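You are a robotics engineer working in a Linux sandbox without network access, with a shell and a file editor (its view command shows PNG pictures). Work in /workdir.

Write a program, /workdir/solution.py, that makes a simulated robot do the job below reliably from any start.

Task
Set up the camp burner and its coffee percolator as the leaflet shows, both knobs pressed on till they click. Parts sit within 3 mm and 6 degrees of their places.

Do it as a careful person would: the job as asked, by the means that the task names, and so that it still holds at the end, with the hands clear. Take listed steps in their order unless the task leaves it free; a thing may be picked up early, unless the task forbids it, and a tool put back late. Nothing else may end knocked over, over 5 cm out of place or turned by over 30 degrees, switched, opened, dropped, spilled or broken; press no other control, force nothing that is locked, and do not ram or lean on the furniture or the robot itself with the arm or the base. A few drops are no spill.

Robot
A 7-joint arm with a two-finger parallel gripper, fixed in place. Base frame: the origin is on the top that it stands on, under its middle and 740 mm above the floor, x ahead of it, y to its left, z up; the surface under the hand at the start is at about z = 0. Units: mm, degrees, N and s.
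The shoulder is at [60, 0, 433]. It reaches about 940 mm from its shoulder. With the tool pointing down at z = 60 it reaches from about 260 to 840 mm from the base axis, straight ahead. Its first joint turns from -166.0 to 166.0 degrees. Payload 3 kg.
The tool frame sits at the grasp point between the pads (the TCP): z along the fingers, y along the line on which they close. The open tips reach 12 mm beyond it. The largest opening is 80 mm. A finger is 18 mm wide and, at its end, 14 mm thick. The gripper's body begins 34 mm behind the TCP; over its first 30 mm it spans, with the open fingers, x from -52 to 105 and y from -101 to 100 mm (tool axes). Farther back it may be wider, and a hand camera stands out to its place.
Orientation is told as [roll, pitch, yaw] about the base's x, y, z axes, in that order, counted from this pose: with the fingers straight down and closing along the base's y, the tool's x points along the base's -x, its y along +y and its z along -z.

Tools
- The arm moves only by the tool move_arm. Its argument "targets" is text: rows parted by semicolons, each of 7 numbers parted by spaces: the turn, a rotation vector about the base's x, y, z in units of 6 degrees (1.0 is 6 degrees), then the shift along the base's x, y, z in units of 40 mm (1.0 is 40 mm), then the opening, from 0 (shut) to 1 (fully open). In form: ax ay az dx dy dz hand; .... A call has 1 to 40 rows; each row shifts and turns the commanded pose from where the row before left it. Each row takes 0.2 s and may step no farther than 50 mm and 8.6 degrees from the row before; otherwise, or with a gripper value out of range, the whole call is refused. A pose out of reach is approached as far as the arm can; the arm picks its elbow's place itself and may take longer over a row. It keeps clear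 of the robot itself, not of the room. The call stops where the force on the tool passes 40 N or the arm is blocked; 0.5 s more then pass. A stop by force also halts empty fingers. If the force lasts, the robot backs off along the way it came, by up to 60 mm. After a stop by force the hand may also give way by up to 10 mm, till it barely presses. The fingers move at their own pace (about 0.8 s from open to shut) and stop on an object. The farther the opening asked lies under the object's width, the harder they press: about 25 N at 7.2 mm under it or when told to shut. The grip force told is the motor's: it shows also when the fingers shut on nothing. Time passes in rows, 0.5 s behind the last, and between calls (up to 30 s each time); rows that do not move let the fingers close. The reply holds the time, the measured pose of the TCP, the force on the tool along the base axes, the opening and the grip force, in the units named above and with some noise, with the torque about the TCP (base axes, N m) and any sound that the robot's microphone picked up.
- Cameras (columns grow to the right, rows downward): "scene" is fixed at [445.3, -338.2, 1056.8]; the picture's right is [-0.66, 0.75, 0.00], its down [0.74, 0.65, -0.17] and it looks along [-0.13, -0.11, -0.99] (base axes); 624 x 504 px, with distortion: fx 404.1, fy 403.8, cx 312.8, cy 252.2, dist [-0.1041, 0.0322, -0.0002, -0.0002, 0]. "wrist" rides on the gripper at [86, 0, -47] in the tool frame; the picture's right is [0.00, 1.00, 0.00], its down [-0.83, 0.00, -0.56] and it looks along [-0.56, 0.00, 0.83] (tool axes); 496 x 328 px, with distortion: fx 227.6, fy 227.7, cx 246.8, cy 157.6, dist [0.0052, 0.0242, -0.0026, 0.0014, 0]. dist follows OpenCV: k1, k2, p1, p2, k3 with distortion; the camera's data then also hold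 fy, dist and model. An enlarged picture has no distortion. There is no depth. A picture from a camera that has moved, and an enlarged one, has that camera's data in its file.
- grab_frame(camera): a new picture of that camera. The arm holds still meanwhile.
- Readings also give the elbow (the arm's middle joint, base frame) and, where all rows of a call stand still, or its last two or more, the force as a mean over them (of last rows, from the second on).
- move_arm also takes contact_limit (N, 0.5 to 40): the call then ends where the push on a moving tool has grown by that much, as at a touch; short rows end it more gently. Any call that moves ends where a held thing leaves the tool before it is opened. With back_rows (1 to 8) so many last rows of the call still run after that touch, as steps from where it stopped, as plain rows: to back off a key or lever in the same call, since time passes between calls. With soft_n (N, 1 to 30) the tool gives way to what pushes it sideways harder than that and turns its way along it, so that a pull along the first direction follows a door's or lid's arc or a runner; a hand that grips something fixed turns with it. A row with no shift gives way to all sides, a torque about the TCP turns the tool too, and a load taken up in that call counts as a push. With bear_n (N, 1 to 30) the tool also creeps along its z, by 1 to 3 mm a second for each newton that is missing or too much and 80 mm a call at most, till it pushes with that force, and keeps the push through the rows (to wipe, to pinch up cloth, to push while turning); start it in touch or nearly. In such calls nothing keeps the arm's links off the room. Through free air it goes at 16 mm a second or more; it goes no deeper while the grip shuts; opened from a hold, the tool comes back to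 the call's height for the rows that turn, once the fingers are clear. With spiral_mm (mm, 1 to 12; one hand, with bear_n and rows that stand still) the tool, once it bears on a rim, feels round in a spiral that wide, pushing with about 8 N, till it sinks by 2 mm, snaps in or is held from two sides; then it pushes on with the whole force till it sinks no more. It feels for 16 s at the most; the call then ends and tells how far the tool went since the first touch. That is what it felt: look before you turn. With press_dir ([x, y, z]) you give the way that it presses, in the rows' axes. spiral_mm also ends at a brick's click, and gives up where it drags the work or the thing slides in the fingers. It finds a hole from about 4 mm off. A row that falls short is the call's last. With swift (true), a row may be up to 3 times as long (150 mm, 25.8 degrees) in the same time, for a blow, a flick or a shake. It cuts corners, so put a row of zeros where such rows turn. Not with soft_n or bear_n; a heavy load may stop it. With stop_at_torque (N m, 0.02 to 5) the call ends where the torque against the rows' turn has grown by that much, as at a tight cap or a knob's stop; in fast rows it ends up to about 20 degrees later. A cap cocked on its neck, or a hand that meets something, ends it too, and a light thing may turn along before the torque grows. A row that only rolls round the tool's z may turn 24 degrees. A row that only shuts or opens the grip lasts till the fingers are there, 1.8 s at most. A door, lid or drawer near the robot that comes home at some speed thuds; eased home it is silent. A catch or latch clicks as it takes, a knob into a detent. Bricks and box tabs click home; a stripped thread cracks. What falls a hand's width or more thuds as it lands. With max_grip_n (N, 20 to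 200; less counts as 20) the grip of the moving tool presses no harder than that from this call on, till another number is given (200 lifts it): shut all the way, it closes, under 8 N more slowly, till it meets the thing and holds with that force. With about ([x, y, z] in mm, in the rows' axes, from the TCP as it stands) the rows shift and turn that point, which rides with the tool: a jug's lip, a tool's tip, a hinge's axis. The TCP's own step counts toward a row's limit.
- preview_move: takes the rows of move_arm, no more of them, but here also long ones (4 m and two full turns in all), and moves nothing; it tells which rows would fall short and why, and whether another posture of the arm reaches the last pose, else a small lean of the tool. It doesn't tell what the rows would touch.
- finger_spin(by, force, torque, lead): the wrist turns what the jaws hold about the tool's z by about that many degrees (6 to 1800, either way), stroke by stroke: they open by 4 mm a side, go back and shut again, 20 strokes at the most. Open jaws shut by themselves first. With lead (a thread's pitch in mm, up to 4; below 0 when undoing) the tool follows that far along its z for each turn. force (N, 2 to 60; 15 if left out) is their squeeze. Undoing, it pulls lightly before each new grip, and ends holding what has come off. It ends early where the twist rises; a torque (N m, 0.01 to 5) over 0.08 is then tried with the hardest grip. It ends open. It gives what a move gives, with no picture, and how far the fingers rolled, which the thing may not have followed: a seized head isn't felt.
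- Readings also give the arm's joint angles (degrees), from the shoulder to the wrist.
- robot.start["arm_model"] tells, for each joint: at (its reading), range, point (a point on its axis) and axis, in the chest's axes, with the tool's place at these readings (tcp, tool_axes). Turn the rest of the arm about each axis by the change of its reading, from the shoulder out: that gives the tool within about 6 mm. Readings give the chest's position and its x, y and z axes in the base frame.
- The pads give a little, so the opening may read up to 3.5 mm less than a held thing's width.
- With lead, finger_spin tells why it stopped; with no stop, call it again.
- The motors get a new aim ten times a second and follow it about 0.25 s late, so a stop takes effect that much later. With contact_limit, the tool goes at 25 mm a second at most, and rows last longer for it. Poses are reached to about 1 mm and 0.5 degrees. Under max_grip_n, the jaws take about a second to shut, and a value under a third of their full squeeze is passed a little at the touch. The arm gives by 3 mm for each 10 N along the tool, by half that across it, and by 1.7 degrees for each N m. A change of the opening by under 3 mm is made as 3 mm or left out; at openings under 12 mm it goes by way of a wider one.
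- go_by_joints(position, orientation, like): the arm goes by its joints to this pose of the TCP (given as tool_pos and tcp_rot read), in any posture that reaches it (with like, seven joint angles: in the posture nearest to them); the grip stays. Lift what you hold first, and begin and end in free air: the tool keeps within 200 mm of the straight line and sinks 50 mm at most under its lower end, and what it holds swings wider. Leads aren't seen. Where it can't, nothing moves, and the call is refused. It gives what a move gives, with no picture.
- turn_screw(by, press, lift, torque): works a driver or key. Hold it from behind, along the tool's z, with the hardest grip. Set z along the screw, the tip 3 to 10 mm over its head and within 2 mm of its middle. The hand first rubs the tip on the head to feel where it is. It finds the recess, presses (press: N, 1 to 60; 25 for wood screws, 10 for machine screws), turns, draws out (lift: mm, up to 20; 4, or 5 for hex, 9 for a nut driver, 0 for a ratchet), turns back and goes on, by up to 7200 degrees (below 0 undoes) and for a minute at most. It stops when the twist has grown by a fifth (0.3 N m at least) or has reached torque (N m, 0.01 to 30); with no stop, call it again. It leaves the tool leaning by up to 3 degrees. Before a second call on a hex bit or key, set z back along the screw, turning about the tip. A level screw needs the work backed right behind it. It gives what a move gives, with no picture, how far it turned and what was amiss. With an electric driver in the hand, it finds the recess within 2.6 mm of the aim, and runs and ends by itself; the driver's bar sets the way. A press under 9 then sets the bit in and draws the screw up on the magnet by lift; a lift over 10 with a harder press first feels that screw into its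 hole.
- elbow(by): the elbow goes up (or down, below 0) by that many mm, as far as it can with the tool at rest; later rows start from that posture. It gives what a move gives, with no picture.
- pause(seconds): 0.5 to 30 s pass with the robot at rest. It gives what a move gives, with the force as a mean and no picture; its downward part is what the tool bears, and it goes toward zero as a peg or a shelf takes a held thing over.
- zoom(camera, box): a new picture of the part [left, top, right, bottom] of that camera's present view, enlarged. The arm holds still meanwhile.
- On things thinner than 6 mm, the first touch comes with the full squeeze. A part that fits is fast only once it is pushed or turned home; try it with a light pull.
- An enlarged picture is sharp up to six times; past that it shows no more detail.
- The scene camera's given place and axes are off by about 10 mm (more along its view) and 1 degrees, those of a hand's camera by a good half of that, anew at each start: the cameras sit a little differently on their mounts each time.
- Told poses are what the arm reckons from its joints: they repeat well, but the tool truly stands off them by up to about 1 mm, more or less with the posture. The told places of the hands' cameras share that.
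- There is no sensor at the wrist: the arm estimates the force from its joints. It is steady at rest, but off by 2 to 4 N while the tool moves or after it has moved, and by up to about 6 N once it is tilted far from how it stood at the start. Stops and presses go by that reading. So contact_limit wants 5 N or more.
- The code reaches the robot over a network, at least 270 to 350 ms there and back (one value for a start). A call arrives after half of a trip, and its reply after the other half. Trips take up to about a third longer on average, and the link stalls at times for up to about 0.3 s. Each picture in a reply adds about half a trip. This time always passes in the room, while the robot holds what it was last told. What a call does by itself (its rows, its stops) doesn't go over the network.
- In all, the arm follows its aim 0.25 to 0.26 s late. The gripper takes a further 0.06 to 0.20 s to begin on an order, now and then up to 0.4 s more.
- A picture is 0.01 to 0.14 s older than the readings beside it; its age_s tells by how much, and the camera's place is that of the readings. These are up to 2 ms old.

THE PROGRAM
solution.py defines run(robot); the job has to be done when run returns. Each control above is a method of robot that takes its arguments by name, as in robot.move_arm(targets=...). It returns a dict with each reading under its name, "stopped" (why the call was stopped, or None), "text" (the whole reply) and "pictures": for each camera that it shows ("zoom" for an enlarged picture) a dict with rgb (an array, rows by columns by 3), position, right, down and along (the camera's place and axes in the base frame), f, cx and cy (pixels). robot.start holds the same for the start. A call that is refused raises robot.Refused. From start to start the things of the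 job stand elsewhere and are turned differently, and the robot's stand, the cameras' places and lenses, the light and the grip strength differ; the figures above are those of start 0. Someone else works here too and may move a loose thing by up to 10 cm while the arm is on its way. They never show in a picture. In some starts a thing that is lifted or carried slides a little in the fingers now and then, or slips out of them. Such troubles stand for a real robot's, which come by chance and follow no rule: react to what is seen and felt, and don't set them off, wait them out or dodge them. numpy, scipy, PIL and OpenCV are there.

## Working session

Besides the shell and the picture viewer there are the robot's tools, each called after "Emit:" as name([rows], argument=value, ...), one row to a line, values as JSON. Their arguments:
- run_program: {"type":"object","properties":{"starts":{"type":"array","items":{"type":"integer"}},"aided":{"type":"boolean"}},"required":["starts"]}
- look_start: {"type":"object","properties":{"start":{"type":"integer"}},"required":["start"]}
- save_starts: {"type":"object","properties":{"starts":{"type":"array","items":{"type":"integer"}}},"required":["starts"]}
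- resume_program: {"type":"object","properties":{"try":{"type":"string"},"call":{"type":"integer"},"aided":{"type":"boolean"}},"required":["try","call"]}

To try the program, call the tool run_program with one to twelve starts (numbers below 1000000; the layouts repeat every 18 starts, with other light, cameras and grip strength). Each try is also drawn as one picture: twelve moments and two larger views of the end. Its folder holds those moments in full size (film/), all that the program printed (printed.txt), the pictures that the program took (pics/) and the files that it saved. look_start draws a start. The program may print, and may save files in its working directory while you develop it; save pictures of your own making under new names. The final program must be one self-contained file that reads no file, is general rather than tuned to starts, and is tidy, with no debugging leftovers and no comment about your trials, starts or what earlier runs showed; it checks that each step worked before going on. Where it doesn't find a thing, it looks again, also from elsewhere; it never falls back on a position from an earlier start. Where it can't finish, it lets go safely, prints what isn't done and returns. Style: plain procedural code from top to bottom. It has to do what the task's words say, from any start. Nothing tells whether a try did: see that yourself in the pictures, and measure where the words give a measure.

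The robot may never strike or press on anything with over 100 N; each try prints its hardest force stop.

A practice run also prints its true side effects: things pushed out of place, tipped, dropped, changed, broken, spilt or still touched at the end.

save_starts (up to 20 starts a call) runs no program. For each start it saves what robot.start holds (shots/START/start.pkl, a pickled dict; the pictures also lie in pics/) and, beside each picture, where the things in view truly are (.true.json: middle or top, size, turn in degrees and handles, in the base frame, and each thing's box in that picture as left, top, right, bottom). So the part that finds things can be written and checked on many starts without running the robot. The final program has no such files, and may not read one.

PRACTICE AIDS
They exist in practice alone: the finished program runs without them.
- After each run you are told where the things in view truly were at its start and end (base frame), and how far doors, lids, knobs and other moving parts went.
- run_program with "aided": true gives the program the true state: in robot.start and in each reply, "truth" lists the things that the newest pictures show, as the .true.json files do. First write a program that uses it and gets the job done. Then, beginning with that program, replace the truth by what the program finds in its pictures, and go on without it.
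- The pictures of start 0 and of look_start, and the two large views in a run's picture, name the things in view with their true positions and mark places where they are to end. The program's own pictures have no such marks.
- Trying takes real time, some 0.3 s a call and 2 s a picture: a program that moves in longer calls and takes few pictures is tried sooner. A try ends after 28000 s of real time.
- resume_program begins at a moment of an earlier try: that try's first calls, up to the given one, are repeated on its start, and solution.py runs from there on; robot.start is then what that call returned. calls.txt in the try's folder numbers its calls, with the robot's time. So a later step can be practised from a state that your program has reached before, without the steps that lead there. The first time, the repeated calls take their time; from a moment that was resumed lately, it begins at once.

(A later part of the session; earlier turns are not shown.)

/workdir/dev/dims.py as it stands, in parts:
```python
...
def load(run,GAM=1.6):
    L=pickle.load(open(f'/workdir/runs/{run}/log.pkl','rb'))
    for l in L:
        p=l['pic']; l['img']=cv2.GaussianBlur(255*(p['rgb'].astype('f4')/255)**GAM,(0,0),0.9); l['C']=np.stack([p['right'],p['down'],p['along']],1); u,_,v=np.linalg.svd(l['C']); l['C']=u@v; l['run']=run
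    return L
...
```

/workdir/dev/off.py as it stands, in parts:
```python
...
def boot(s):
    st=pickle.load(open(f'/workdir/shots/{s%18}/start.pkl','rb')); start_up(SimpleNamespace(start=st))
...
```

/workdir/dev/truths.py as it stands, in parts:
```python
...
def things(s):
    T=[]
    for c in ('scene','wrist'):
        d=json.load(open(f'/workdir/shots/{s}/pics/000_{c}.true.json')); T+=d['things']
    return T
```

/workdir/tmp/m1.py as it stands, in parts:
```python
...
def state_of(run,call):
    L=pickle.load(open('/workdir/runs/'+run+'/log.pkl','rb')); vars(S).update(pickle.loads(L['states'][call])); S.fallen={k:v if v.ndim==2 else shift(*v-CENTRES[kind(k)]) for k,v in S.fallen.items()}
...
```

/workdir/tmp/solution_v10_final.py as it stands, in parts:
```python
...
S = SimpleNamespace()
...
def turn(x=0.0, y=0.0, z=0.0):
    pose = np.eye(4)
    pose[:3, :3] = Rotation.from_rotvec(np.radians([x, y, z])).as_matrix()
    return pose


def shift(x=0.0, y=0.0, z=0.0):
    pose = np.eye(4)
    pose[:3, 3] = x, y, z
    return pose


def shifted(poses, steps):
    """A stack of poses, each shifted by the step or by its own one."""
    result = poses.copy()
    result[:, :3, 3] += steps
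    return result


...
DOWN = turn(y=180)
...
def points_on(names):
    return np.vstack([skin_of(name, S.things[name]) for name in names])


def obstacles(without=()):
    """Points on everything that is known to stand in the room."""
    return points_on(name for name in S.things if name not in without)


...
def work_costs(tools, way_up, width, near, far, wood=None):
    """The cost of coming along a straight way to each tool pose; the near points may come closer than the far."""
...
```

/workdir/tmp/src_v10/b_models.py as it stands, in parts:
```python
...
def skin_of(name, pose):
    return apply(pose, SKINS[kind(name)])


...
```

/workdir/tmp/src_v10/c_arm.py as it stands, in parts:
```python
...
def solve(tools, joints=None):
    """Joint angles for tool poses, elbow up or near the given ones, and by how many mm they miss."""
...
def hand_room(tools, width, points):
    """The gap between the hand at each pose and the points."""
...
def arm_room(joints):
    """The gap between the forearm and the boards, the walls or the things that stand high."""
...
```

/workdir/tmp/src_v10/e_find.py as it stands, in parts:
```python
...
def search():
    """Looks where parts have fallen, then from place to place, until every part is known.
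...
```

Emit:
run_program(starts=[173,174,175,176,177,178,179,180,181,182,183,184])

```text
start 173: the program ran to its end; ended at 2390 s after 783 calls; force stops 0; side effects: none; picture: runs/069_start173/film.png
truly, at the start (base frame, mm): camp burner middle [150.0, -481.0, 24.0], turned 93.0 degrees; burner head middle [74.0, -640.0, 21.0], turned 128.0 degrees; burner cap middle [46.0, -743.0, 16.0], turned 61.0 degrees; pot support middle [255.0, -640.0, 35.0], turned 98.0 degrees; pot support middle [205.0, -646.0, 35.0], turned 98.0 degrees; pot support middle [155.0, -653.0, 35.0], turned 98.0 degrees; coffee pot middle [100.0, -293.0, 68.0], turned 120.0 degrees; pump stem middle [158.0, -777.0, 68.0], turned 98.0 degrees; coffee basket middle [165.0, -156.0, 27.0], turned 90.0 degrees; spreader plate middle [272.0, -120.0, 14.0], turned 102.0 degrees; pot lid middle [245.0, -308.0, 19.0], turned 90.0 degrees; gas knob middle [288.0, -652.0, 16.0], turned -89.0 degrees; lid knob middle [223.0, -781.0, 21.0], turned 88.0 degrees; percolator leaflet middle [-139.0, -364.0, 133.0], turned 90.0 degrees
truly, at the end (base frame, mm): camp burner middle [150.0, -481.0, 24.0], turned 93.0 degrees; pot support middle [152.0, -443.0, 61.0], turned 63.0 degrees; pot support middle [155.0, -518.0, 61.0], turned -57.0 degrees; pot support middle [88.0, -484.0, 61.0], turned -177.0 degrees; coffee pot middle [131.0, -470.0, 138.0], turned 92.0 degrees; coffee basket middle [131.0, -481.0, 166.0], turned 51.0 degrees; spreader plate middle [131.0, -481.0, 191.0], turned 77.0 degrees; pot lid middle [6.0, -514.0, 25.0], turned -135.0 degrees; gas knob middle [222.0, -477.0, 34.0], turned -86.0 degrees; lid knob middle [7.0, -521.0, 16.0],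 turned 118.0 degrees; percolator leaflet middle [-139.0, -364.0, 133.0], turned 90.0 degrees; burner board middle [163.0, -710.0, 12.0], turned 98.0 degrees; coffee pot board middle [170.0, -248.0, 4.0], turned 90.0 degrees
Not done: the pot isn't seen in the middle of the burner with its lid on.

start 174: the program ran to its end; ended at 788 s after 364 calls; force stops 0; side effects: none; picture: runs/069_start174/film.png
truly, at the start (base frame, mm): camp burner middle [162.0, -493.0, 24.0], turned -50.0 degrees; burner head middle [109.0, -308.0, 21.0], turned 135.0 degrees; burner cap middle [-131.0, -339.0, 16.0], turned -62.0 degrees; pot support middle [-16.0, -438.0, 35.0], turned -47.0 degrees; pot support middle [21.0, -404.0, 35.0], turned -47.0 degrees; pot support middle [57.0, -370.0, 35.0], turned -47.0 degrees; coffee pot middle [364.0, -576.0, 68.0], turned -13.0 degrees; pump stem middle [56.0, -243.0, 68.0], turned 16.0 degrees; coffee basket middle [420.0, -717.0, 27.0], turned -43.0 degrees; spreader plate middle [303.0, -758.0, 14.0], turned 12.0 degrees; pot lid middle [231.0, -653.0, 19.0], turned -142.0 degrees; gas knob middle [-72.0, -305.0, 16.0], turned 172.0 degrees; lid knob middle [6.0, -191.0, 21.0], turned -35.0 degrees; burner board middle [18.0, -328.0, 12.0], turned -47.0 degrees
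truly, at the end (base frame, mm): camp burner middle [162.0, -493.0, 24.0], turned -50.0 degrees; burner head middle [176.0, -482.0, 48.0], turned -35.0 degrees; pot support middle [183.0, -525.0, 61.0], turned -80.0 degrees; pot support middle [135.0, -467.0, 61.0], turned 160.0 degrees; pot support middle [210.0, -453.0, 61.0], turned 40.0 degrees; coffee pot middle [182.0, -489.0, 138.0], turned -50.0 degrees; pot lid middle [176.0, -481.0, 203.0], turned 168.0 degrees; gas knob middle [107.0, -539.0, 34.0], turned -13.0 degrees; lid knob middle [176.0, -481.0, 215.0], turned -25.0 degrees; burner board middle [19.0, -328.0, 12.0], turned -47.0 degrees; percolator leaflet middle [423.0, -266.0, 133.0], turned -34.0 degrees; coffee pot board middle [350.0, -658.0, 4.0], turned -43.0 degrees

start 175: the program ran to its end; ended at 888 s after 416 calls; force stops 0; side effects: none; picture: runs/069_start175/film.png
truly, at the start (base frame, mm): camp burner middle [479.0, -178.0, 24.0], turned -179.0 degrees; burner head middle [175.0, -314.0, 22.0], turned -123.0 degrees; burner cap middle [164.0, -224.0, 16.0], turned -76.0 degrees; pot support middle [280.0, -337.0, 35.0], turned -8.0 degrees; pot support middle [287.0, -288.0, 35.0], turned -8.0 degrees; coffee pot middle [656.0, -150.0, 68.0], turned 30.0 degrees; pump stem middle [324.0, -116.0, 68.0], turned -134.0 degrees; coffee basket middle [794.0, -215.0, 27.0], turned 0.0 degrees; spreader plate middle [803.0, -345.0, 14.0], turned -163.0 degrees; pot lid middle [642.0, -295.0, 19.0], turned 0.0 degrees; gas knob middle [174.0, -89.0, 16.0], turned -45.0 degrees; lid knob middle [247.0, -152.0, 21.0], turned -76.0 degrees; burner board middle [237.0, -230.0, 12.0], turned -8.0 degrees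; percolator leaflet middle [508.0, 75.0, 133.0], turned 3.0 degrees; coffee pot board middle [702.0, -220.0, 4.0], turned 0.0 degrees
truly, at the end (base frame, mm): camp burner middle [479.0, -178.0, 24.0], turned -179.0 degrees; pot support middle [517.0, -174.0, 61.0], turned 31.0 degrees; pot support middle [480.0, -240.0, 61.0], turned -89.0 degrees; coffee pot middle [468.0, -197.0, 138.0], turned -179.0 degrees; pot lid middle [479.0, -196.0, 203.0], turned -30.0 degrees; gas knob middle [477.0, -106.0, 34.0], turned 0.0 degrees; lid knob middle [479.0, -196.0, 215.0], turned -61.0 degrees; coffee pot board middle [702.0, -220.0, 4.0], turned 0.0 degrees; percolator leaflet middle [508.0, 75.0, 133.0], turned 3.0 degrees; burner board middle [237.0, -232.0, 12.0], turned -8.0 degrees

start 176: the program ran to its end; ended at 887 s after 414 calls; force stops 0; side effects: none; picture: runs/069_start176/film.png
truly, at the start (base frame, mm): camp burner middle [461.0, -215.0, 24.0], turned 6.0 degrees; burner head middle [206.0, -298.0, 23.0], turned -3.0 degrees; burner cap middle [140.0, -198.0, 16.0], turned -125.0 degrees; pot support middle [283.0, -312.0, 35.0], turned -3.0 degrees; pot support middle [286.0, -262.0, 35.0], turned -3.0 degrees; pot support middle [288.0, -212.0, 35.0], turned -3.0 degrees; coffee pot middle [663.0, -139.0, 68.0], turned 26.0 degrees; pump stem middle [293.0, -83.0, 68.0], turned 163.0 degrees; coffee basket middle [795.0, -214.0, 27.0], turned -4.0 degrees; spreader plate middle [760.0, -327.0, 14.0], turned 153.0 degrees; pot lid middle [638.0, -283.0, 19.0], turned -4.0 degrees; gas knob middle [229.0, -75.0, 16.0], turned -20.0 degrees; lid knob middle [224.0, -163.0, 21.0], turned 33.0 degrees; percolator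 leaflet middle [505.0, 140.0, 133.0], turned 3.0 degrees; burner board middle [231.0, -209.0, 12.0], turned -3.0 degrees; coffee pot board middle [703.0, -213.0, 4.0], turned -4.0 degrees
truly, at the end (base frame, mm): camp burner middle [461.0, -215.0, 24.0], turned 6.0 degrees; pot support middle [499.0, -215.0, 61.0], turned -25.0 degrees; pot support middle [424.0, -222.0, 61.0], turned -145.0 degrees; pot support middle [455.0, -153.0, 61.0], turned 95.0 degrees; coffee pot middle [471.0, -195.0, 138.0], turned 4.0 degrees; pot lid middle [460.0, -196.0, 203.0], turned -45.0 degrees; gas knob middle [468.0, -286.0, 34.0], turned -105.0 degrees; lid knob middle [460.0, -196.0, 215.0], turned 66.0 degrees; burner board middle [231.0, -209.0, 12.0], turned -3.0 degrees; percolator leaflet middle [505.0, 140.0, 133.0], turned 3.0 degrees; coffee pot board middle [703.0, -213.0, 4.0], turned -4.0 degrees

start 177: the program ran to its end; ended at 1152 s after 462 calls; force stops 1, the hardest at 90 N; side effects: none; picture: runs/069_start177/film.png
truly, at the start (base frame, mm): camp burner middle [487.0, -193.0, 24.0], turned 130.0 degrees; burner head middle [801.0, -303.0, 21.0], turned 124.0 degrees; burner cap middle [568.0, -297.0, 16.0], turned -79.0 degrees; pot support middle [713.0, -219.0, 35.0], turned 131.0 degrees; pot support middle [675.0, -251.0, 35.0], turned 131.0 degrees; pot support middle [637.0, -284.0, 35.0], turned 131.0 degrees; coffee pot middle [289.0, -121.0, 68.0], turned 166.0 degrees; pump stem middle [578.0, -461.0, 64.0], turned -60.0 degrees; coffee basket middle [237.0, 22.0, 27.0], turned 136.0 degrees; spreader plate middle [315.0, 133.0, 14.0], turned -160.0 degrees; pot lid middle [436.0, -2.0, 19.0],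 turned 94.0 degrees; gas knob middle [742.0, -410.0, 16.0], turned -129.0 degrees; lid knob middle [514.0, -361.0, 19.0], turned -149.0 degrees; burner board middle [675.0, -328.0, 12.0], turned 131.0 degrees; percolator leaflet middle [309.0, -471.0, 133.0], turned 130.0 degrees; coffee pot board middle [306.0, -39.0, 4.0], turned 136.0 degrees
truly, at the end (base frame, mm): camp burner middle [487.0, -193.0, 24.0], turned 130.0 degrees; burner head middle [473.0, -204.0, 48.0], turned -106.0 degrees; pot support middle [466.0, -162.0, 61.0], turned 100.0 degrees; pot support middle [514.0, -221.0, 61.0], turned -20.0 degrees; pot support middle [441.0, -234.0, 61.0], turned -140.0 degrees; coffee pot middle [466.0, -197.0, 138.0], turned 129.0 degrees; pot lid middle [474.0, -206.0, 203.0], turned 100.0 degrees; gas knob middle [543.0, -147.0, 34.0], turned 120.0 degrees; lid knob middle [474.0, -206.0, 215.0], turned -71.0 degrees; percolator leaflet middle [309.0, -471.0, 133.0], turned 130.0 degrees; burner board middle [676.0, -326.0, 12.0], turned 131.0 degrees; coffee pot board middle [306.0, -39.0, 4.0], turned 136.0 degrees
The support didn't come up in the fingers; looking for it again.

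start 178: the program ran to its end; ended at 914 s after 424 calls; force stops 0; side effects: none; picture: runs/069_start178/film.png
truly, at the start (base frame, mm): camp burner middle [145.0, -485.0, 24.0], turned 90.0 degrees; burner head middle [118.0, -641.0, 21.0], turned 50.0 degrees; burner cap middle [159.0, -788.0, 16.0], turned -109.0 degrees; pot support middle [283.0, -659.0, 35.0], turned 89.0 degrees; pot support middle [233.0, -658.0, 35.0], turned 89.0 degrees; pot support middle [183.0, -657.0, 35.0], turned 89.0 degrees; coffee pot middle [42.0, -337.0, 68.0], turned 175.0 degrees; pump stem middle [23.0, -808.0, 64.0], turned 157.0 degrees; coffee basket middle [165.0, -156.0, 27.0], turned 90.0 degrees; spreader plate middle [295.0, -162.0, 14.0], turned 148.0 degrees; pot lid middle [249.0, -335.0, 19.0], turned 143.0 degrees; gas knob middle [314.0, -690.0, 16.0], turned 4.0 degrees; lid knob middle [218.0, -608.0, 21.0], turned 100.0 degrees; coffee pot board middle [170.0, -248.0, 4.0], turned 90.0 degrees
truly, at the end (base frame, mm): camp burner middle [145.0, -485.0, 24.0], turned 90.0 degrees; pot support middle [149.0, -448.0, 61.0], turned 60.0 degrees; pot support middle [148.0, -523.0, 61.0], turned -60.0 degrees; pot support middle [83.0, -487.0, 61.0], turned 180.0 degrees; coffee pot middle [127.0, -474.0, 138.0], turned 89.0 degrees; pot lid middle [127.0, -485.0, 203.0], turned 112.0 degrees; gas knob middle [217.0, -485.0, 34.0], turned 4.0 degrees; lid knob middle [127.0, -485.0, 215.0], turned 161.0 degrees; percolator leaflet middle [-169.0, -454.0, 133.0], turned 83.0 degrees; burner board middle [182.0, -714.0, 12.0], turned 89.0 degrees; coffee pot board middle [170.0, -248.0, 4.0], turned 90.0 degrees

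start 179: the program ran to its end; ended at 781 s after 374 calls; force stops 0; side effects: none; picture: runs/069_start179/film.png
truly, at the start (base frame, mm): camp burner middle [158.0, -499.0, 24.0], turned -57.0 degrees; burner head middle [-62.0, -377.0, 23.0], turned -45.0 degrees; burner cap middle [-29.0, -308.0, 16.0], turned 177.0 degrees; pot support middle [-14.0, -439.0, 35.0], turned -45.0 degrees; pot support middle [22.0, -403.0, 35.0], turned -45.0 degrees; pot support middle [57.0, -368.0, 35.0], turned -45.0 degrees; coffee pot middle [358.0, -570.0, 68.0], turned -15.0 degrees; pump stem middle [128.0, -334.0, 68.0], turned 134.0 degrees; coffee basket middle [409.0, -713.0, 27.0], turned -45.0 degrees; spreader plate middle [329.0, -788.0, 14.0], turned 71.0 degrees; pot lid middle [200.0, -681.0, 19.0], turned -52.0 degrees; gas knob middle [-72.0, -446.0, 12.0], turned 79.0 degrees; lid knob middle [90.0, -227.0, 21.0], turned -140.0 degrees; percolator leaflet middle [491.0, -330.0, 133.0], turned -47.0 degrees
truly, at the end (base frame, mm): camp burner middle [158.0, -499.0, 24.0], turned -57.0 degrees; pot support middle [176.0, -534.0, 61.0], turned -87.0 degrees; pot support middle [134.0, -470.0, 61.0], turned 153.0 degrees; pot support middle [210.0, -466.0, 61.0], turned 32.0 degrees; coffee pot middle [180.0, -499.0, 138.0], turned -57.0 degrees; pot lid middle [175.0, -491.0, 203.0], turned -94.0 degrees; gas knob middle [97.0, -538.0, 34.0], turned -116.0 degrees; lid knob middle [175.0, -491.0, 215.0], turned 178.0 degrees; burner board middle [16.0, -327.0, 12.0], turned -45.0 degrees; percolator leaflet middle [491.0, -330.0, 133.0], turned -47.0 degrees; coffee pot board middle [341.0, -652.0, 4.0], turned -45.0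 degrees

start 180: the program ran to its end; ended at 829 s after 392 calls; force stops 0; side effects: none; picture: runs/069_start180/film.png
truly, at the start (base frame, mm): camp burner middle [177.0, -487.0, 24.0], turned 84.0 degrees; burner head middle [93.0, -807.0, 21.0], turned 120.0 degrees; burner cap middle [216.0, -722.0, 16.0], turned 163.0 degrees; pot support middle [268.0, -651.0, 35.0], turned 90.0 degrees; pot support middle [218.0, -651.0, 35.0], turned 90.0 degrees; pot support middle [168.0, -651.0, 35.0], turned 90.0 degrees; coffee pot middle [100.0, -293.0, 68.0], turned 120.0 degrees; pump stem middle [35.0, -670.0, 68.0], turned 177.0 degrees; coffee basket middle [165.0, -156.0, 27.0], turned 90.0 degrees; spreader plate middle [298.0, -130.0, 14.0], turned 91.0 degrees; pot lid middle [245.0, -308.0, 19.0], turned 90.0 degrees; gas knob middle [115.0, -623.0, 16.0], turned -137.0 degrees; lid knob middle [23.0, -785.0, 18.0], turned -96.0 degrees; percolator leaflet middle [-132.0, -503.0, 133.0], turned 88.0 degrees; coffee pot board middle [170.0, -248.0, 4.0], turned 90.0 degrees; burner board middle [168.0, -709.0, 12.0], turned 90.0 degrees
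truly, at the end (base frame, mm): camp burner middle [177.0, -487.0, 24.0], turned 84.0 degrees; pot support middle [184.0, -450.0, 61.0], turned 54.0 degrees; pot support middle [176.0, -525.0, 61.0], turned -66.0 degrees; pot support middle [115.0, -481.0, 61.0], turned 174.0 degrees; coffee pot middle [160.0, -474.0, 138.0], turned 84.0 degrees; pot lid middle [159.0, -484.0, 203.0], turned 40.0 degrees; gas knob middle [249.0, -494.0, 34.0], turned 21.0 degrees; lid knob middle [159.0, -484.0, 215.0], turned -162.0 degrees; percolator leaflet middle [-132.0, -503.0, 133.0], turned 88.0 degrees; burner board middle [168.0, -708.0, 12.0], turned 90.0 degrees; coffee pot board middle [170.0, -248.0, 4.0], turned 90.0 degrees

start 181: the program ran to its end; ended at 821 s after 390 calls; force stops 0; side effects: none; picture: runs/069_start181/film.png
truly, at the start (base frame, mm): camp burner middle [506.0, 157.0, 24.0], turned 41.0 degrees; burner head middle [484.0, -18.0, 13.0], turned -148.0 degrees; burner cap middle [177.0, 63.0, 16.0], turned 60.0 degrees; pot support middle [437.0, 3.0, 35.0], turned 45.0 degrees; pot support middle [401.0, 39.0, 35.0], turned 45.0 degrees; pot support middle [366.0, 74.0, 35.0], turned 45.0 degrees; coffee pot middle [461.0, 356.0, 66.0], turned 46.0 degrees; pump stem middle [320.0, 163.0, 68.0], turned 155.0 degrees; coffee basket middle [715.0, 416.0, 27.0], turned 38.0 degrees; spreader plate middle [798.0, 362.0, 14.0], turned 114.0 degrees; pot lid middle [664.0, 234.0, 19.0], turned 111.0 degrees; gas knob middle [231.0, 27.0, 16.0], turned -174.0 degrees; lid knob middle [291.0, -49.0, 21.0], turned 22.0 degrees; percolator leaflet middle [236.0, 416.0, 133.0], turned 35.0 degrees
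truly, at the end (base frame, mm): camp burner middle [506.0, 157.0, 24.0], turned 41.0 degrees; pot support middle [537.0, 180.0, 61.0], turned 11.0 degrees; pot support middle [480.0, 129.0, 61.0], turned -109.0 degrees; pot support middle [465.0, 203.0, 61.0], turned 131.0 degrees; coffee pot middle [502.0, 178.0, 138.0], turned 41.0 degrees; pot lid middle [494.0, 171.0, 203.0], turned 166.0 degrees; gas knob middle [554.0, 103.0, 34.0], turned 168.0 degrees; lid knob middle [494.0, 171.0, 215.0], turned 107.0 degrees; burner board middle [325.0, 33.0, 12.0], turned 45.0 degrees; percolator leaflet middle [236.0, 416.0, 133.0], turned 35.0 degrees; coffee pot board middle [646.0, 356.0, 4.0], turned 38.0 degrees

start 182: the program ran to its end; ended at 1805 s after 573 calls; force stops 1, the hardest at 2319 N; side effects: pc support1 on the floor; pc lid on the floor; pc dome on the floor; picture: runs/069_start182/film.png
truly, at the start (base frame, mm): camp burner middle [459.0, -204.0, 24.0], turned 4.0 degrees; burner head middle [200.0, -123.0, 21.0], turned 91.0 degrees; burner cap middle [209.0, -366.0, 13.0], turned -39.0 degrees; pot support middle [280.0, -321.0, 35.0], turned 0.0 degrees; pot support middle [280.0, -271.0, 35.0], turned 0.0 degrees; pot support middle [280.0, -221.0, 35.0], turned 0.0 degrees; coffee pot middle [650.0, -164.0, 68.0], turned 33.0 degrees; pump stem middle [287.0, -136.0, 68.0], turned 0.0 degrees; coffee basket middle [790.0, -223.0, 27.0], turned 3.0 degrees; spreader plate middle [800.0, -310.0, 14.0], turned -175.0 degrees; pot lid middle [620.0, -345.0, 19.0], turned -40.0 degrees; gas knob middle [146.0, -147.0, 16.0], turned -107.0 degrees; lid knob middle [277.0, -73.0, 18.0], turned 22.0 degrees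; yellow cloth middle [13.0, -274.0, 19.0], its own corners [[4.0, -279.0, 1.0], [99.0, -268.0, 6.0], [94.0, -253.0, 23.0], [-61.0, -348.0, 1.0]], 29% lying open; burner board middle [222.0, -222.0, 12.0], turned 0.0 degrees
truly, at the end (base frame, mm): camp burner middle [459.0, -204.0, 24.0], turned 4.0 degrees; burner head middle [458.0, -186.0, 48.0], turned 104.0 degrees; burner cap middle [409.0, -190.0, 45.0], turned 59.0 degrees; pot support middle [503.0, -198.0, 70.0], turned -27.0 degrees; pot support middle [-51.0, -1101.0, -738.0], turned -149.0 degrees; pot support middle [237.0, -85.0, 61.0], turned -64.0 degrees; coffee pot middle [220.0, -19.0, 40.0], turned 178.0 degrees; pot lid middle [79.0, -1192.0, -729.0], turned -39.0 degrees; gas knob middle [465.0, -275.0, 34.0], turned -88.0 degrees; lid knob middle [90.0, -1209.0, -715.0], turned 93.0 degrees
Not done: the pot isn't seen in the middle of the burner with its lid on.

start 183: the program ran to its end; ended at 849 s after 393 calls; force stops 0; side effects: none; picture: runs/069_start183/film.png
truly, at the start (base frame, mm): camp burner middle [142.0, -489.0, 24.0], turned 95.0 degrees; burner head middle [269.0, -722.0, 23.0], turned 90.0 degrees; burner cap middle [139.0, -809.0, 16.0], turned 72.0 degrees; pot support middle [278.0, -645.0, 35.0], turned 90.0 degrees; pot support middle [228.0, -645.0, 35.0], turned 90.0 degrees; pot support middle [178.0, -645.0, 35.0], turned 90.0 degrees; coffee pot middle [116.0, -297.0, 68.0], turned 118.0 degrees; pump stem middle [93.0, -638.0, 68.0], turned 90.0 degrees; coffee basket middle [187.0, -163.0, 27.0], turned 88.0 degrees; spreader plate middle [283.0, -199.0, 14.0], turned 88.0 degrees; pot lid middle [292.0, -329.0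, 19.0], turned 124.0 degrees; gas knob middle [228.0, -806.0, 16.0], turned 59.0 degrees; lid knob middle [73.0, -701.0, 21.0], turned 134.0 degrees; percolator leaflet middle [-139.0, -576.0, 133.0], turned 80.0 degrees; coffee pot board middle [188.0, -255.0, 4.0], turned 88.0 degrees
truly, at the end (base frame, mm): camp burner middle [142.0, -489.0, 24.0], turned 95.0 degrees; pot support middle [143.0, -451.0, 61.0], turned 64.0 degrees; pot support middle [149.0, -527.0, 61.0], turned -55.0 degrees; pot support middle [81.0, -495.0, 61.0], turned -175.0 degrees; coffee pot middle [123.0, -479.0, 138.0], turned 95.0 degrees; pot lid middle [124.0, -491.0, 203.0], turned 173.0 degrees; gas knob middle [214.0, -483.0, 34.0], turned -25.0 degrees; lid knob middle [124.0, -491.0, 215.0], turned 108.0 degrees; percolator leaflet middle [-139.0, -576.0, 133.0], turned 80.0 degrees; burner board middle [178.0, -703.0, 12.0], turned 90.0 degrees; coffee pot board middle [188.0, -255.0, 4.0], turned 88.0 degrees

start 184: the program ran to its end; ended at 806 s after 377 calls; force stops 0; side effects: none; picture: runs/069_start184/film.png
truly, at the start (base frame, mm): camp burner middle [455.0, -215.0, 24.0], turned 131.0 degrees; burner head middle [681.0, -468.0, 21.0], turned 89.0 degrees; burner cap middle [725.0, -388.0, 16.0], turned 148.0 degrees; pot support middle [671.0, -277.0, 35.0], turned 130.0 degrees; pot support middle [633.0, -309.0, 35.0], turned 130.0 degrees; pot support middle [595.0, -341.0, 35.0], turned 130.0 degrees; coffee pot middle [278.0, -137.0, 68.0], turned 165.0 degrees; pump stem middle [462.0, -426.0, 64.0], turned 49.0 degrees; coffee basket middle [227.0, 6.0, 27.0], turned 135.0 degrees; spreader plate middle [260.0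, 138.0, 10.0], turned -155.0 degrees; pot lid middle [391.0, -45.0, 19.0], turned 135.0 degrees; gas knob middle [737.0, -307.0, 16.0], turned 30.0 degrees; lid knob middle [582.0, -515.0, 21.0], turned -9.0 degrees; percolator leaflet middle [184.0, -394.0, 133.0], turned 122.0 degrees; burner board middle [632.0, -385.0, 12.0], turned 130.0 degrees; coffee pot board middle [296.0, -55.0, 4.0], turned 135.0 degrees
truly, at the end (base frame, mm): camp burner middle [455.0, -214.0, 24.0], turned 132.0 degrees; pot support middle [483.0, -241.0, 61.0], turned -19.0 degrees; pot support middle [409.0, -256.0, 61.0], turned -139.0 degrees; coffee pot middle [434.0, -218.0, 138.0], turned 131.0 degrees; pot lid middle [442.0, -226.0, 203.0], turned 116.0 degrees; gas knob middle [509.0, -167.0, 34.0], turned 42.0 degrees; lid knob middle [442.0, -226.0, 215.0], turned -42.0 degrees; burner board middle [632.0, -385.0, 12.0], turned 130.0 degrees; percolator leaflet middle [184.0, -394.0, 133.0], turned 122.0 degrees; coffee pot board middle [296.0, -55.0, 4.0], turned 135.0 degrees
```

```bash
cd /workdir; cat > tmp/seq.py <<'E'
import cv2,glob,os,sys,numpy as np
run,a,b,cols=sys.argv[1],int(sys.argv[2]),int(sys.argv[3]),int(sys.argv[4]); w=1280//cols; h=w*2//3
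fs=[f for f in sorted(glob.glob(f'/workdir/runs/{run}/pics/*.png'),key=lambda f:int(os.path.basename(f).split('_')[0])) if not os.path.basename(f).startswith('000')]
calls=[l.split() for l in open(f'/workdir/runs/{run}/calls.txt') if 'zoom' in l or 'grab' in l]
ims=[cv2.putText(cv2.resize(cv2.imread(f),(w,h),interpolation=cv2.INTER_AREA),'p%d c%s %s'%(i+1,c[0],c[1][:-2]),(3,14),0,0.5,(255,0,255),2) for i,(f,c) in enumerate(zip(fs,calls)) if a<=i+1<=b]
ims+=[ims[0]*0]*(-len(ims)%cols); cv2.imwrite('/workdir/tmp/m.png',np.vstack([np.hstack(ims[i:i+cols]) for i in range(0,len(ims),cols)])); print(len(fs),len(calls))
E
python3 tmp/seq.py 069_start182 102 125 6
```

```text
176 176
```

View /workdir/tmp/m.png

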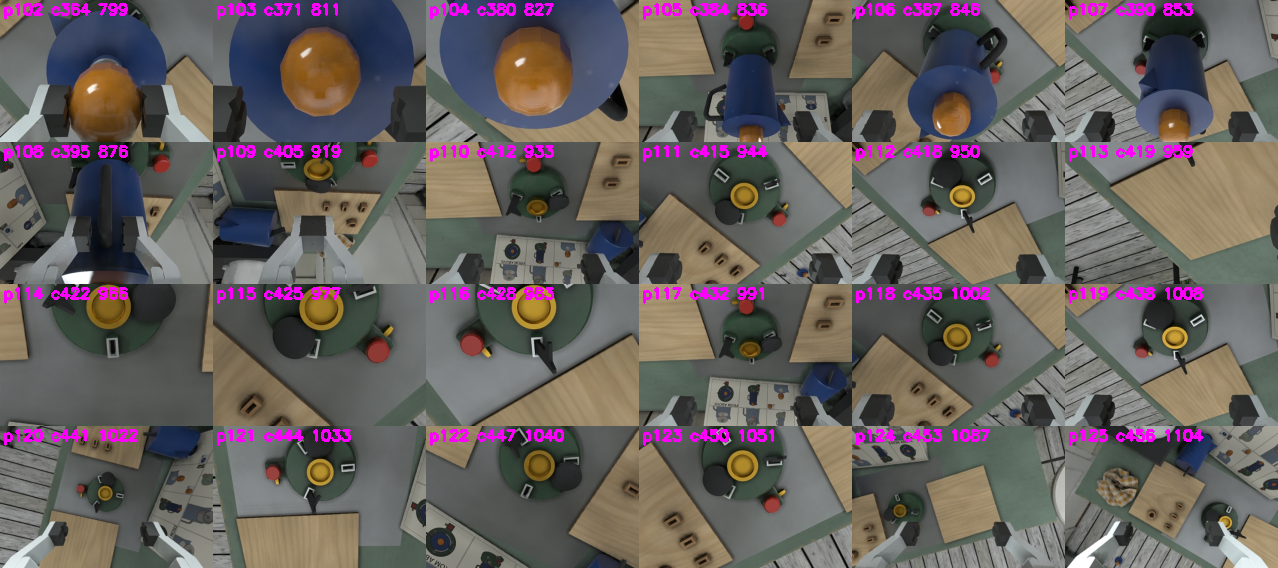

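```bash
cd /workdir && sed -n '391,410p' runs/069_start182/calls.txt | tr '\n' ';'; python3 tmp/seq.py 069_start173 106 123 6; for r in runs/0[456]*; do n=$(grep -c " handle \[" $r/log.txt 2>/dev/null); [ "${n:-0}" -gt 0 ] && echo -n "$(basename $r):$n "; done; echo; grep -A12 " handle \[" runs/066_start143/log.txt | cut -c1-170 | head -14
```

```text
391 869.4 s move_arm;392 871.8 s move_arm;393 874.2 s move_arm;394 876.1 s move_arm;395 876.5 s zoom;396 877.9 s move_arm;397 879.2 s move_arm;398 881.1 s move_arm;399 883.5 s move_arm;400 892.4 s move_arm;401 901.3 s move_arm;402 910.1 s move_arm;403 917.2 s move_arm;404 919.1 s move_arm;405 919.4 s zoom;406 921.0 s move_arm;407 924.2 s move_arm;408 926.0 s move_arm;409 929.4 s move_arm;410 931.7 s move_arm;246 246
041_start16:1 041_start80:1 041_start83:1 041_start84:2 041_start87:1 041_start88:1 046_start97:1 046_start98:1 053_start101:1 053_start102:1 053_start107:1 062_start114:1 063_start117:1 064_start127:1 064_start128:1 064_start129:1 064_start130:1 064_start133:1 066_start137:1 066_start138:1 066_start140:1 066_start143:1 066_start145:1 066_start148:2 067_start149:1 067_start152:1 067_start153:1 067_start155:1 067_start156:1 
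 823.8 1154 c396 p109 handle [3.1 4.1 5.2]
 823.8 1154 c396 p109 travel [ 207. -542.  235.] 39
 847.0 1167 c401 p110 before 0.72 [-0.2  0.   0.1  0.  -0.   0.1]
 856.2 1197 c408 p111 drawing 0.70 [ 0.1 -0.   0.  -0.  -0.   0. ] [-0.9 -0.5  1.6]
 862.7 1205 c411 p111 travel [  85. -547.  243.] 18
 868.1 1208 c414 p112 travel [ 223. -584.  243.] 18
 874.1 1212 c417 p113 travel [ 172. -395.  243.] 39
 884.2 1226 c420 p114 side q 0.79 0.79 [-0.5 -0.5 -0.3  0.   0.   0.6]
 884.2 1226 c420 p114 side q 0.70 0.77 [ 0.3 -0.1 -0.2  0.   0.  -0.1]
 884.2 1226 c420 p114 side q 0.87 0.84 [-1.4  0.9 -0.2  0.  -0.   0.5]
 884.2 1226 c420 p114 POT OFF [-0.5  0.1 -0.2  0.   0.   0.3] at [ 174. -489.   78.] tilt 0 at [ 173. -489.   -0.] tilt 0
 884.2 1230 c421 p115 check knobbed lid q 0.81 0 [ 1.2  0.7 -0.2  0.2  0.3  0. ] at [ 174. -488.  192.] tilt 0
 896.7 1233 c423 p116 END
```

View /workdir/tmp/m.png

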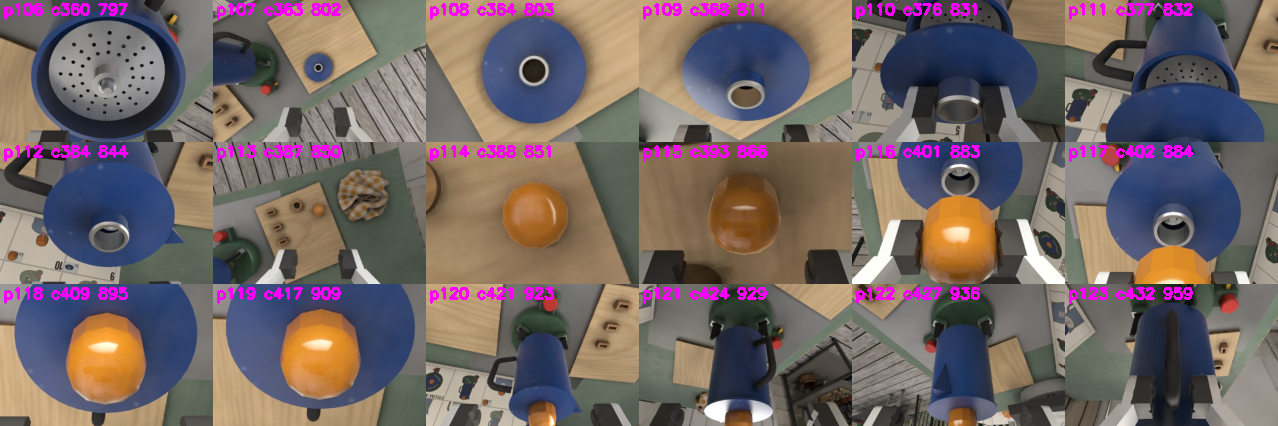

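```bash
cd /workdir && python3 - <<'E'
import glob,re,numpy as np,pickle
for r in sorted(glob.glob('/workdir/runs/06[467]_*')):
    L=[l for l in open(r+'/log.txt') if 'POT OFF' in l]
    v=[np.array(re.search(r'OFF \[(.*?)\]',l).group(1).split(),float) for l in L]
    b=np.array(re.findall(r'at \[(.*?)\]',L[0])[1].split(),float)[:2]-[60,0]; u=b/np.linalg.norm(b); w=np.array([-u[1],u[0]])
    print(r[-3:],' | '.join('%4.1f %4.1f %4.1f'%(-x[:2]@u,-x[:2]@w,-x[5]) for x in v[:2]),'> %.1f'%np.hypot(*v[1][:2]),end='\n' if int(r[-3:])%2 else '   ##   ')
E
cat > solution.py <<'E'
def run(robot):
    for o in (12/80,0,0):
        r=robot.move_arm(targets=f'0 0 0 0 0 0 {o}')
        print(r['time'],r['tool_pos'],r['ft_force'],r['gripper_width'],r['grasp_force'],r['text'].split(']]')[-1].strip()[:200])
    r=robot.move_arm(targets='0 0 0 0 0 0.033 0;'*3+'0 0 0 0 0 0 0;0 0 0 0 0 0 0')
    print(r['time'],r['tool_pos'],r['ft_force'],r['gripper_width'],r['grasp_force'],r['text'].split(']]')[-1].strip()[:200])
E
```

```text
125 -0.6  0.2 -0.1 | -0.6  0.2  0.0 > 0.6
126 -0.7  0.9  0.4 | -0.4  1.2  0.5 > 1.3   ##   127 -1.7  0.1 -0.5 | -1.1  1.4 -0.2 > 1.7
128 -1.1  0.4 125.2 | -1.1  0.0 -0.2 > 1.1   ##   129 -0.3  0.4 -0.1 |  0.5  1.8  1.8 > 1.9
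130 -0.9  0.7 -0.0 | -0.3  1.5 -0.6 > 1.5   ##   131 -1.3  1.3 -0.5 | -0.2 -0.2 -0.4 > 0.2Traceback (most recent call last):
  File "<stdin>", line 5, in <module>
IndexError: list index out of range
```

Emit:
resume_program(try="069_start182", call=396)

```text
start 182: the program ran to its end; ended at 885 s after 4 calls; force stops 1, the hardest at 2319 N; side effects: pc support1 on the floor; pc lid on the floor; pc dome on the floor; picture: runs/070_start182/film.png
truly, at the start (base frame, mm): camp burner middle [459.0, -204.0, 24.0], turned 4.0 degrees; burner head middle [200.0, -123.0, 21.0], turned 91.0 degrees; burner cap middle [209.0, -366.0, 13.0], turned -39.0 degrees; pot support middle [280.0, -321.0, 35.0], turned 0.0 degrees; pot support middle [280.0, -271.0, 35.0], turned 0.0 degrees; pot support middle [280.0, -221.0, 35.0], turned 0.0 degrees; coffee pot middle [650.0, -164.0, 68.0], turned 33.0 degrees; pump stem middle [287.0, -136.0, 68.0], turned 0.0 degrees; coffee basket middle [790.0, -223.0, 27.0], turned 3.0 degrees; spreader plate middle [800.0, -310.0, 14.0], turned -175.0 degrees; pot lid middle [620.0, -345.0, 19.0], turned -40.0 degrees; gas knob middle [146.0, -147.0, 16.0], turned -107.0 degrees; lid knob middle [277.0, -73.0, 18.0], turned 22.0 degrees; yellow cloth middle [13.0, -274.0, 19.0], its own corners [[4.0, -279.0, 1.0], [99.0, -268.0, 6.0], [94.0, -253.0, 23.0], [-61.0, -348.0, 1.0]], 29% lying open; burner board middle [222.0, -222.0, 12.0], turned 0.0 degrees
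truly, at the end (base frame, mm): camp burner middle [459.0, -204.0, 24.0], turned 4.0 degrees; burner head middle [458.0, -186.0, 48.0], turned 104.0 degrees; burner cap middle [409.0, -190.0, 45.0], turned 59.0 degrees; pot support middle [503.0, -198.0, 70.0], turned -27.0 degrees; pot support middle [215.0, -84.0, 67.0], turned -133.0 degrees; coffee pot middle [214.0, -17.0, 40.0], turned 167.0 degrees; pot lid middle [79.0, -1192.0, -729.0], turned -39.0 degrees; gas knob middle [465.0, -275.0, 34.0], turned -88.0 degrees; lid knob middle [90.0, -1209.0, -715.0], turned 93.0 degrees; coffee pot board middle [699.0, -232.0, 4.0], turned 3.0 degrees
879.2 [519.5, -180.0, 185.3] [0.9, -0.7, 0.4] 11.5 0.0 
881.1 [476.8, -201.4, 121.2] [-31.7, 3.6, -24.9] 0.0 33.4 heard: pop, thud, thud, thud, thud
stops so far: 1, the hardest at 2319 N
stopped in row 1: the force on the tool passed its limit at 2319 N (the readings are from after the stop); the commanded pose 
882.7 [699.8, -235.9, 416.8] [1.8, -0.7, 2.2] 0.0 33.5 heard: thud, thud, thud
stops so far: 1, the hardest at 2319 N
884.6 [699.5, -236.1, 420.4] [1.8, -1.1, -0.1] 0.0 32.9 stops so far: 1, the hardest at 2319 N
```

```bash
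cd /workdir && cp tmp/solution_v10_final.py solution.py; cat > tmp/r1.py <<'E'
exec(open('/workdir/tmp/m1.py').read())
import re
boot(0); A=[]; seen=set()
for r in sorted(glob.glob('/workdir/runs/06[467]_*')):
    L=[l for l in open(r+'/log.txt') if 'POT OFF' in l]
    if len(L)<2 or r.endswith('128'): continue
    v=[np.array(re.search(r'OFF \[(.*?)\]',l).group(1).split(),float) for l in L]
    b=np.array(re.findall(r'at \[(.*?)\]',L[0])[1].split(),float)[:2]-[60,0]; u=b/np.linalg.norm(b); w=np.array([-u[1],u[0]])
    A.append([[-x[:2]@u,-x[:2]@w,-x[5]] for x in v[:2]])
    s=int(r[-3:])
    if s%18 in seen: continue
    seen.add(s%18); P=pickle.load(open(r+'/log.pkl','rb')); state_of(os.path.basename(r),max(P['states'])); out=''
    for pitch in (44,52):
        tools=np.array([S.things['pot']@turn(z=a)@shift(x=47,z=16)@turn(z=180)@DOWN@turn(y=-pitch)@shift(x=-9,z=-12) for a in range(0,360,15)])
        ups=np.array([S.things['pot'][:3,:3]@turn(z=a)[:3,:3]@(25,0,20) for a in range(0,360,15)])
        c=work_costs(shifted(tools,ups*[.12,.12,0]),ups,0,points_on(S.built),obstacles(S.built)); out+=' '+''.join('.' if np.isinf(x) else str(min(9,int(x))) for x in c)
    print(s%18,out)
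A=np.array(A); print('first',A[:,0].mean(0).round(1),A[:,0].std(0).round(1),'change',(A[:,1]-A[:,0]).mean(0).round(1),(A[:,1]-A[:,0]).std(0).round(1))
print(np.sort(np.hypot(*A[:,1,:2].T)).round(1)); print(np.sort(np.abs(A[:,1,2]))[-8:],np.sort(np.abs(A[:,0,2]))[-5:]); print((S.things['pot'][:3,:3].T@tools[0][:3,:3]).round(2))
E
python3 tmp/r1.py
```

```text
17  ........................ ........................
0  ........................ ........................
1  ........................ ........................
3  ........................ ........................
4  ........................ ........................
5  ........................ ........................
7  ........................ ........................
8  ........................ ........................
9  ........................ ........................
10  ........................ ........................
11  ........................ ........................
12  ........................ ........................
13  ........................ ........................
14  ........................ ........................
15  ........................ ........................
16  ........................ ........................
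2  ........................ ........................
6  ........................ ........................
first [-0.9  0.4 -0.2] [0.6 0.6 0.4] change [ 0.7 -0.  -0.4] [0.8 0.8 2.1]
[0.2 0.3 0.4 0.4 0.4 0.5 0.5 0.6 0.6 0.6 0.7 0.7 0.7 0.9 1.1 1.1 1.2 1.3 1.4 1.5 1.6 1.6 1.7 1.8 1.9 2.  2.  2.  2.1 2.1 2.4 2.6 3.2]
[ 0.9  0.9  1.2  1.8  1.9  2.2  2.2 11.7] [0.5 0.6 0.7 0.8 1.4]
[[ 0.62 -0.   -0.79]
 [-0.   -1.    0.  ]
 [-0.79 -0.   -0.62]]
```

```bash
cd /workdir && sed -i 's/shift(x=-9,z=-12)/shift(x=9,z=-12)/; s/for pitch in (44,52)/for pitch in (38,44,52)/' tmp/r1.py && python3 tmp/r1.py | head -18
```

```text
17  .............7.411111... ..6.............11111... ..5.............11111...
0  ........11111..54....... ........11111..54....... ........11111...4.......
1  ................11111... ..5.............21111... ..4.............21111...
3  ........11111........... ........11111........... ........21111...........
4  ........11111...3....... ........11111...3....... ........11111...3.......
5  ........11111...4....... ........11111...4....... ........11111...4.......
7  ........11111...3....... ........11111...3....... ........21111...3.......
8  ....5...11111...6....... ........11111...5....... ........21111...5.......
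9  ........11111...4....... ........11111...4....... ........11111...4.......
10  ...64...111113..5....... ........21111...5....... .........1112...5.......
11  ....4...11111........... ....7...11111........... ........11111...........
12  ................11111... ................11111... ................11111...
13  ...21...11112........... ..321...11112........... ..321...11112...........
14  ................111114.. ................11111... ................11111...
15  ........11111...35...... ........11111...35...... ........11111...35......
16  ........11111...5....... ........11111...5....... ........11111...5.......
2  .............5..111113.. ................111114.. ................11111...
6  .............6..11111... ................11111... ................11111...
```

```bash
cd /workdir && cat > tmp/r2.py <<'E'
exec(open('/workdir/tmp/m1.py').read())
boot(0); seen=set()
for r in sorted(glob.glob('/workdir/runs/06[67]_*')):
    s=int(r[-3:])
    if s%18 in seen: continue
    seen.add(s%18); P=pickle.load(open(r+'/log.pkl','rb')); state_of(os.path.basename(r),max(P['states'])); out=''
    for pitch,h in ((44,16),(44,26)):
        tools=np.array([S.things['pot']@turn(z=a)@shift(x=50,z=h)@turn(z=180)@DOWN@turn(y=-pitch)@shift(x=9,z=-12) for a in range(0,360,15)])
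        j,m=solve(tools); out+='  '
        for t,jj,mm in zip(tools,j,m):
            g={k:hand_room(t[None],0,skin_of(k,S.things[k]))[0]+(3 if k=='pot' else 0) for k in S.things}; k=min(g,key=g.get)
            out+='I' if mm>0.5 else k[0] if g[k]<4 else 'A' if arm_room(jj[None])[0]<6 else '.'
    print('%2d'%(s%18),out)
E
python3 tmp/r2.py
```

```text
11   IIIIAsss.....sssIIIIIssI  IIIIA...........IIIII..I
12   ppIIIIIsIIIIIsss.....sss  ppIIIIIAAIIII..........p
13   Ip...sss.....sIIIIIAIIII  Ip............IIIIIAIIII
14   ppIIIIIsIIIIIsss.....sss  ppIIIIIAIIIII..........p
15   IIIIAsss.....sss.IIIIIIs  IIIIAA...........IIIIIIp
16   IIIIIsss.....sss.IIIIIsI  IIIII............IIIII.I
17   pp.IIIIIAIIIIsss.....sss  pp.IIIIIAIIII..........p
 0   IIIIIsss.....sss.IIIIIsI  IIIIIA...........IIIII.I
 1   pp.IIIIIAIIIIIss.....sss  pp.IIIIIAIIIII.........p
 2   ppIIIIIsIIIIIsss.....sss  ppIIIIIAIIIII..........p
 3   IIIIllls.....sssIIIIIsII  IIIIlll.........IIIII.II
 4   IIIIAsss.....sss.IIIIIsI  IIIIAA...........IIIII.I
 5   IIIIAsss.....sss.IIIIIss  IIIIAA...........IIIIIIp
 6   ppIIIIIIIIIIIsss.....sss  ppIIIIIIIIIII..........p
 7   IIIIAsss.....sss.IIIIIIs  IIIIAA...........IIIIIIp
 8   IIIIIsss.....sssIIIIIIsI  IIIII...........IIIIII.I
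 9   IIIIAsss.....sss.IIIIIsI  IIIIAA...........IIIII.I
10   IIIIAsss.....sss.IIIIIsI  IIIAA............IIIII.I
```

```bash
cd /workdir && cat > tmp/grip_test.py <<'E'
import numpy as np
from scipy.spatial.transform import Rotation
def run(robot):
    R=Rotation.from_euler('xyz',robot.start['tcp_rot'],degrees=True).as_matrix()@np.diag([-1,1,-1]); rng=np.random.default_rng(SEED); at=np.zeros(3); W=[]
    for i in range(N):
        to=R@(rng.uniform(-1,1,3)*[0.7,0.4,0.7]+OFFSET); d=(to-at)/40; at=to
        a=robot.move_arm(targets='0 0 0 0 0 0 0.16;0 0 0 0 0 0 0.16;0 0 0 0 0 0 0.16;0 0 0 %f %f %f 0.16;0 0 0 0 0 0 0.16'%tuple(d))
        r=robot.move_arm(targets=f'0 0 0 0 0 0 {SHUT/80}',**OPT); W.append(r['gripper_width'])
        for k,x in enumerate((a,r)):
            if 'heard' in x['text'] or x['stopped'] or np.abs(x['ft_force']).max()>7:
                print(i,k,(R.T@to).round(1),x['tool_pos'],x['ft_force'],x['gripper_width'],x['text'].split(']]')[-1].strip()[:90].replace('\n',' '))
                if 'thud' in x['text'] or x['stopped']: print(W[-8:]); return
    print('done',N,min(W),max(W),r['grasp_force'])
E
(cat tmp/grip_test.py; echo "SEED,N,OFFSET,SHUT,OPT=1,50,[0,0,0],0,{}") > solution.py
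```

```text
(no output)
```

Emit:
resume_program(try="069_start182", call=396)

```text
start 182: the program ran to its end; ended at 1051 s after 100 calls; force stops 0; side effects: pc lid on the floor; pc dome on the floor; pc pot is still touched; picture: runs/071_start182/film.png
truly, at the start (base frame, mm): camp burner middle [459.0, -204.0, 24.0], turned 4.0 degrees; burner head middle [200.0, -123.0, 21.0], turned 91.0 degrees; burner cap middle [209.0, -366.0, 13.0], turned -39.0 degrees; pot support middle [280.0, -321.0, 35.0], turned 0.0 degrees; pot support middle [280.0, -271.0, 35.0], turned 0.0 degrees; pot support middle [280.0, -221.0, 35.0], turned 0.0 degrees; coffee pot middle [650.0, -164.0, 68.0], turned 33.0 degrees; pump stem middle [287.0, -136.0, 68.0], turned 0.0 degrees; coffee basket middle [790.0, -223.0, 27.0], turned 3.0 degrees; spreader plate middle [800.0, -310.0, 14.0], turned -175.0 degrees; pot lid middle [620.0, -345.0, 19.0], turned -40.0 degrees; gas knob middle [146.0, -147.0, 16.0], turned -107.0 degrees; lid knob middle [277.0, -73.0, 18.0], turned 22.0 degrees; yellow cloth middle [13.0, -274.0, 19.0], its own corners [[4.0, -279.0, 1.0], [99.0, -268.0, 6.0], [94.0, -253.0, 23.0], [-61.0, -348.0, 1.0]], 29% lying open; burner board middle [222.0, -222.0, 12.0], turned 0.0 degrees
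truly, at the end (base frame, mm): camp burner middle [459.0, -204.0, 24.0], turned 4.0 degrees; pot support middle [497.0, -204.0, 61.0], turned -27.0 degrees; pot support middle [422.0, -210.0, 61.0], turned -147.0 degrees; pot support middle [454.0, -142.0, 61.0], turned 93.0 degrees; coffee pot middle [467.0, -184.0, 138.0], turned 4.0 degrees; pump stem middle [457.0, -184.0, 145.0], turned -119.0 degrees; coffee basket middle [459.0, -182.0, 168.0], turned 168.0 degrees; spreader plate middle [460.0, -180.0, 193.0], turned 10.0 degrees; gas knob middle [465.0, -275.0, 34.0], turned -88.0 degrees; coffee pot board middle [699.0, -232.0, 4.0], turned 3.0 degrees; percolator leaflet middle [396.0, 88.0, 133.0], turned -1.0 degrees; burner board middle [222.0, -222.0, 12.0], turned 0.0 degrees
7 0 [-0.3 -0.   0.7] [522.6, -179.8, 187.3] [0.2, 0.4, 0.7] 12.5 heard: pop
done 50 8.5 8.8 43.4
```

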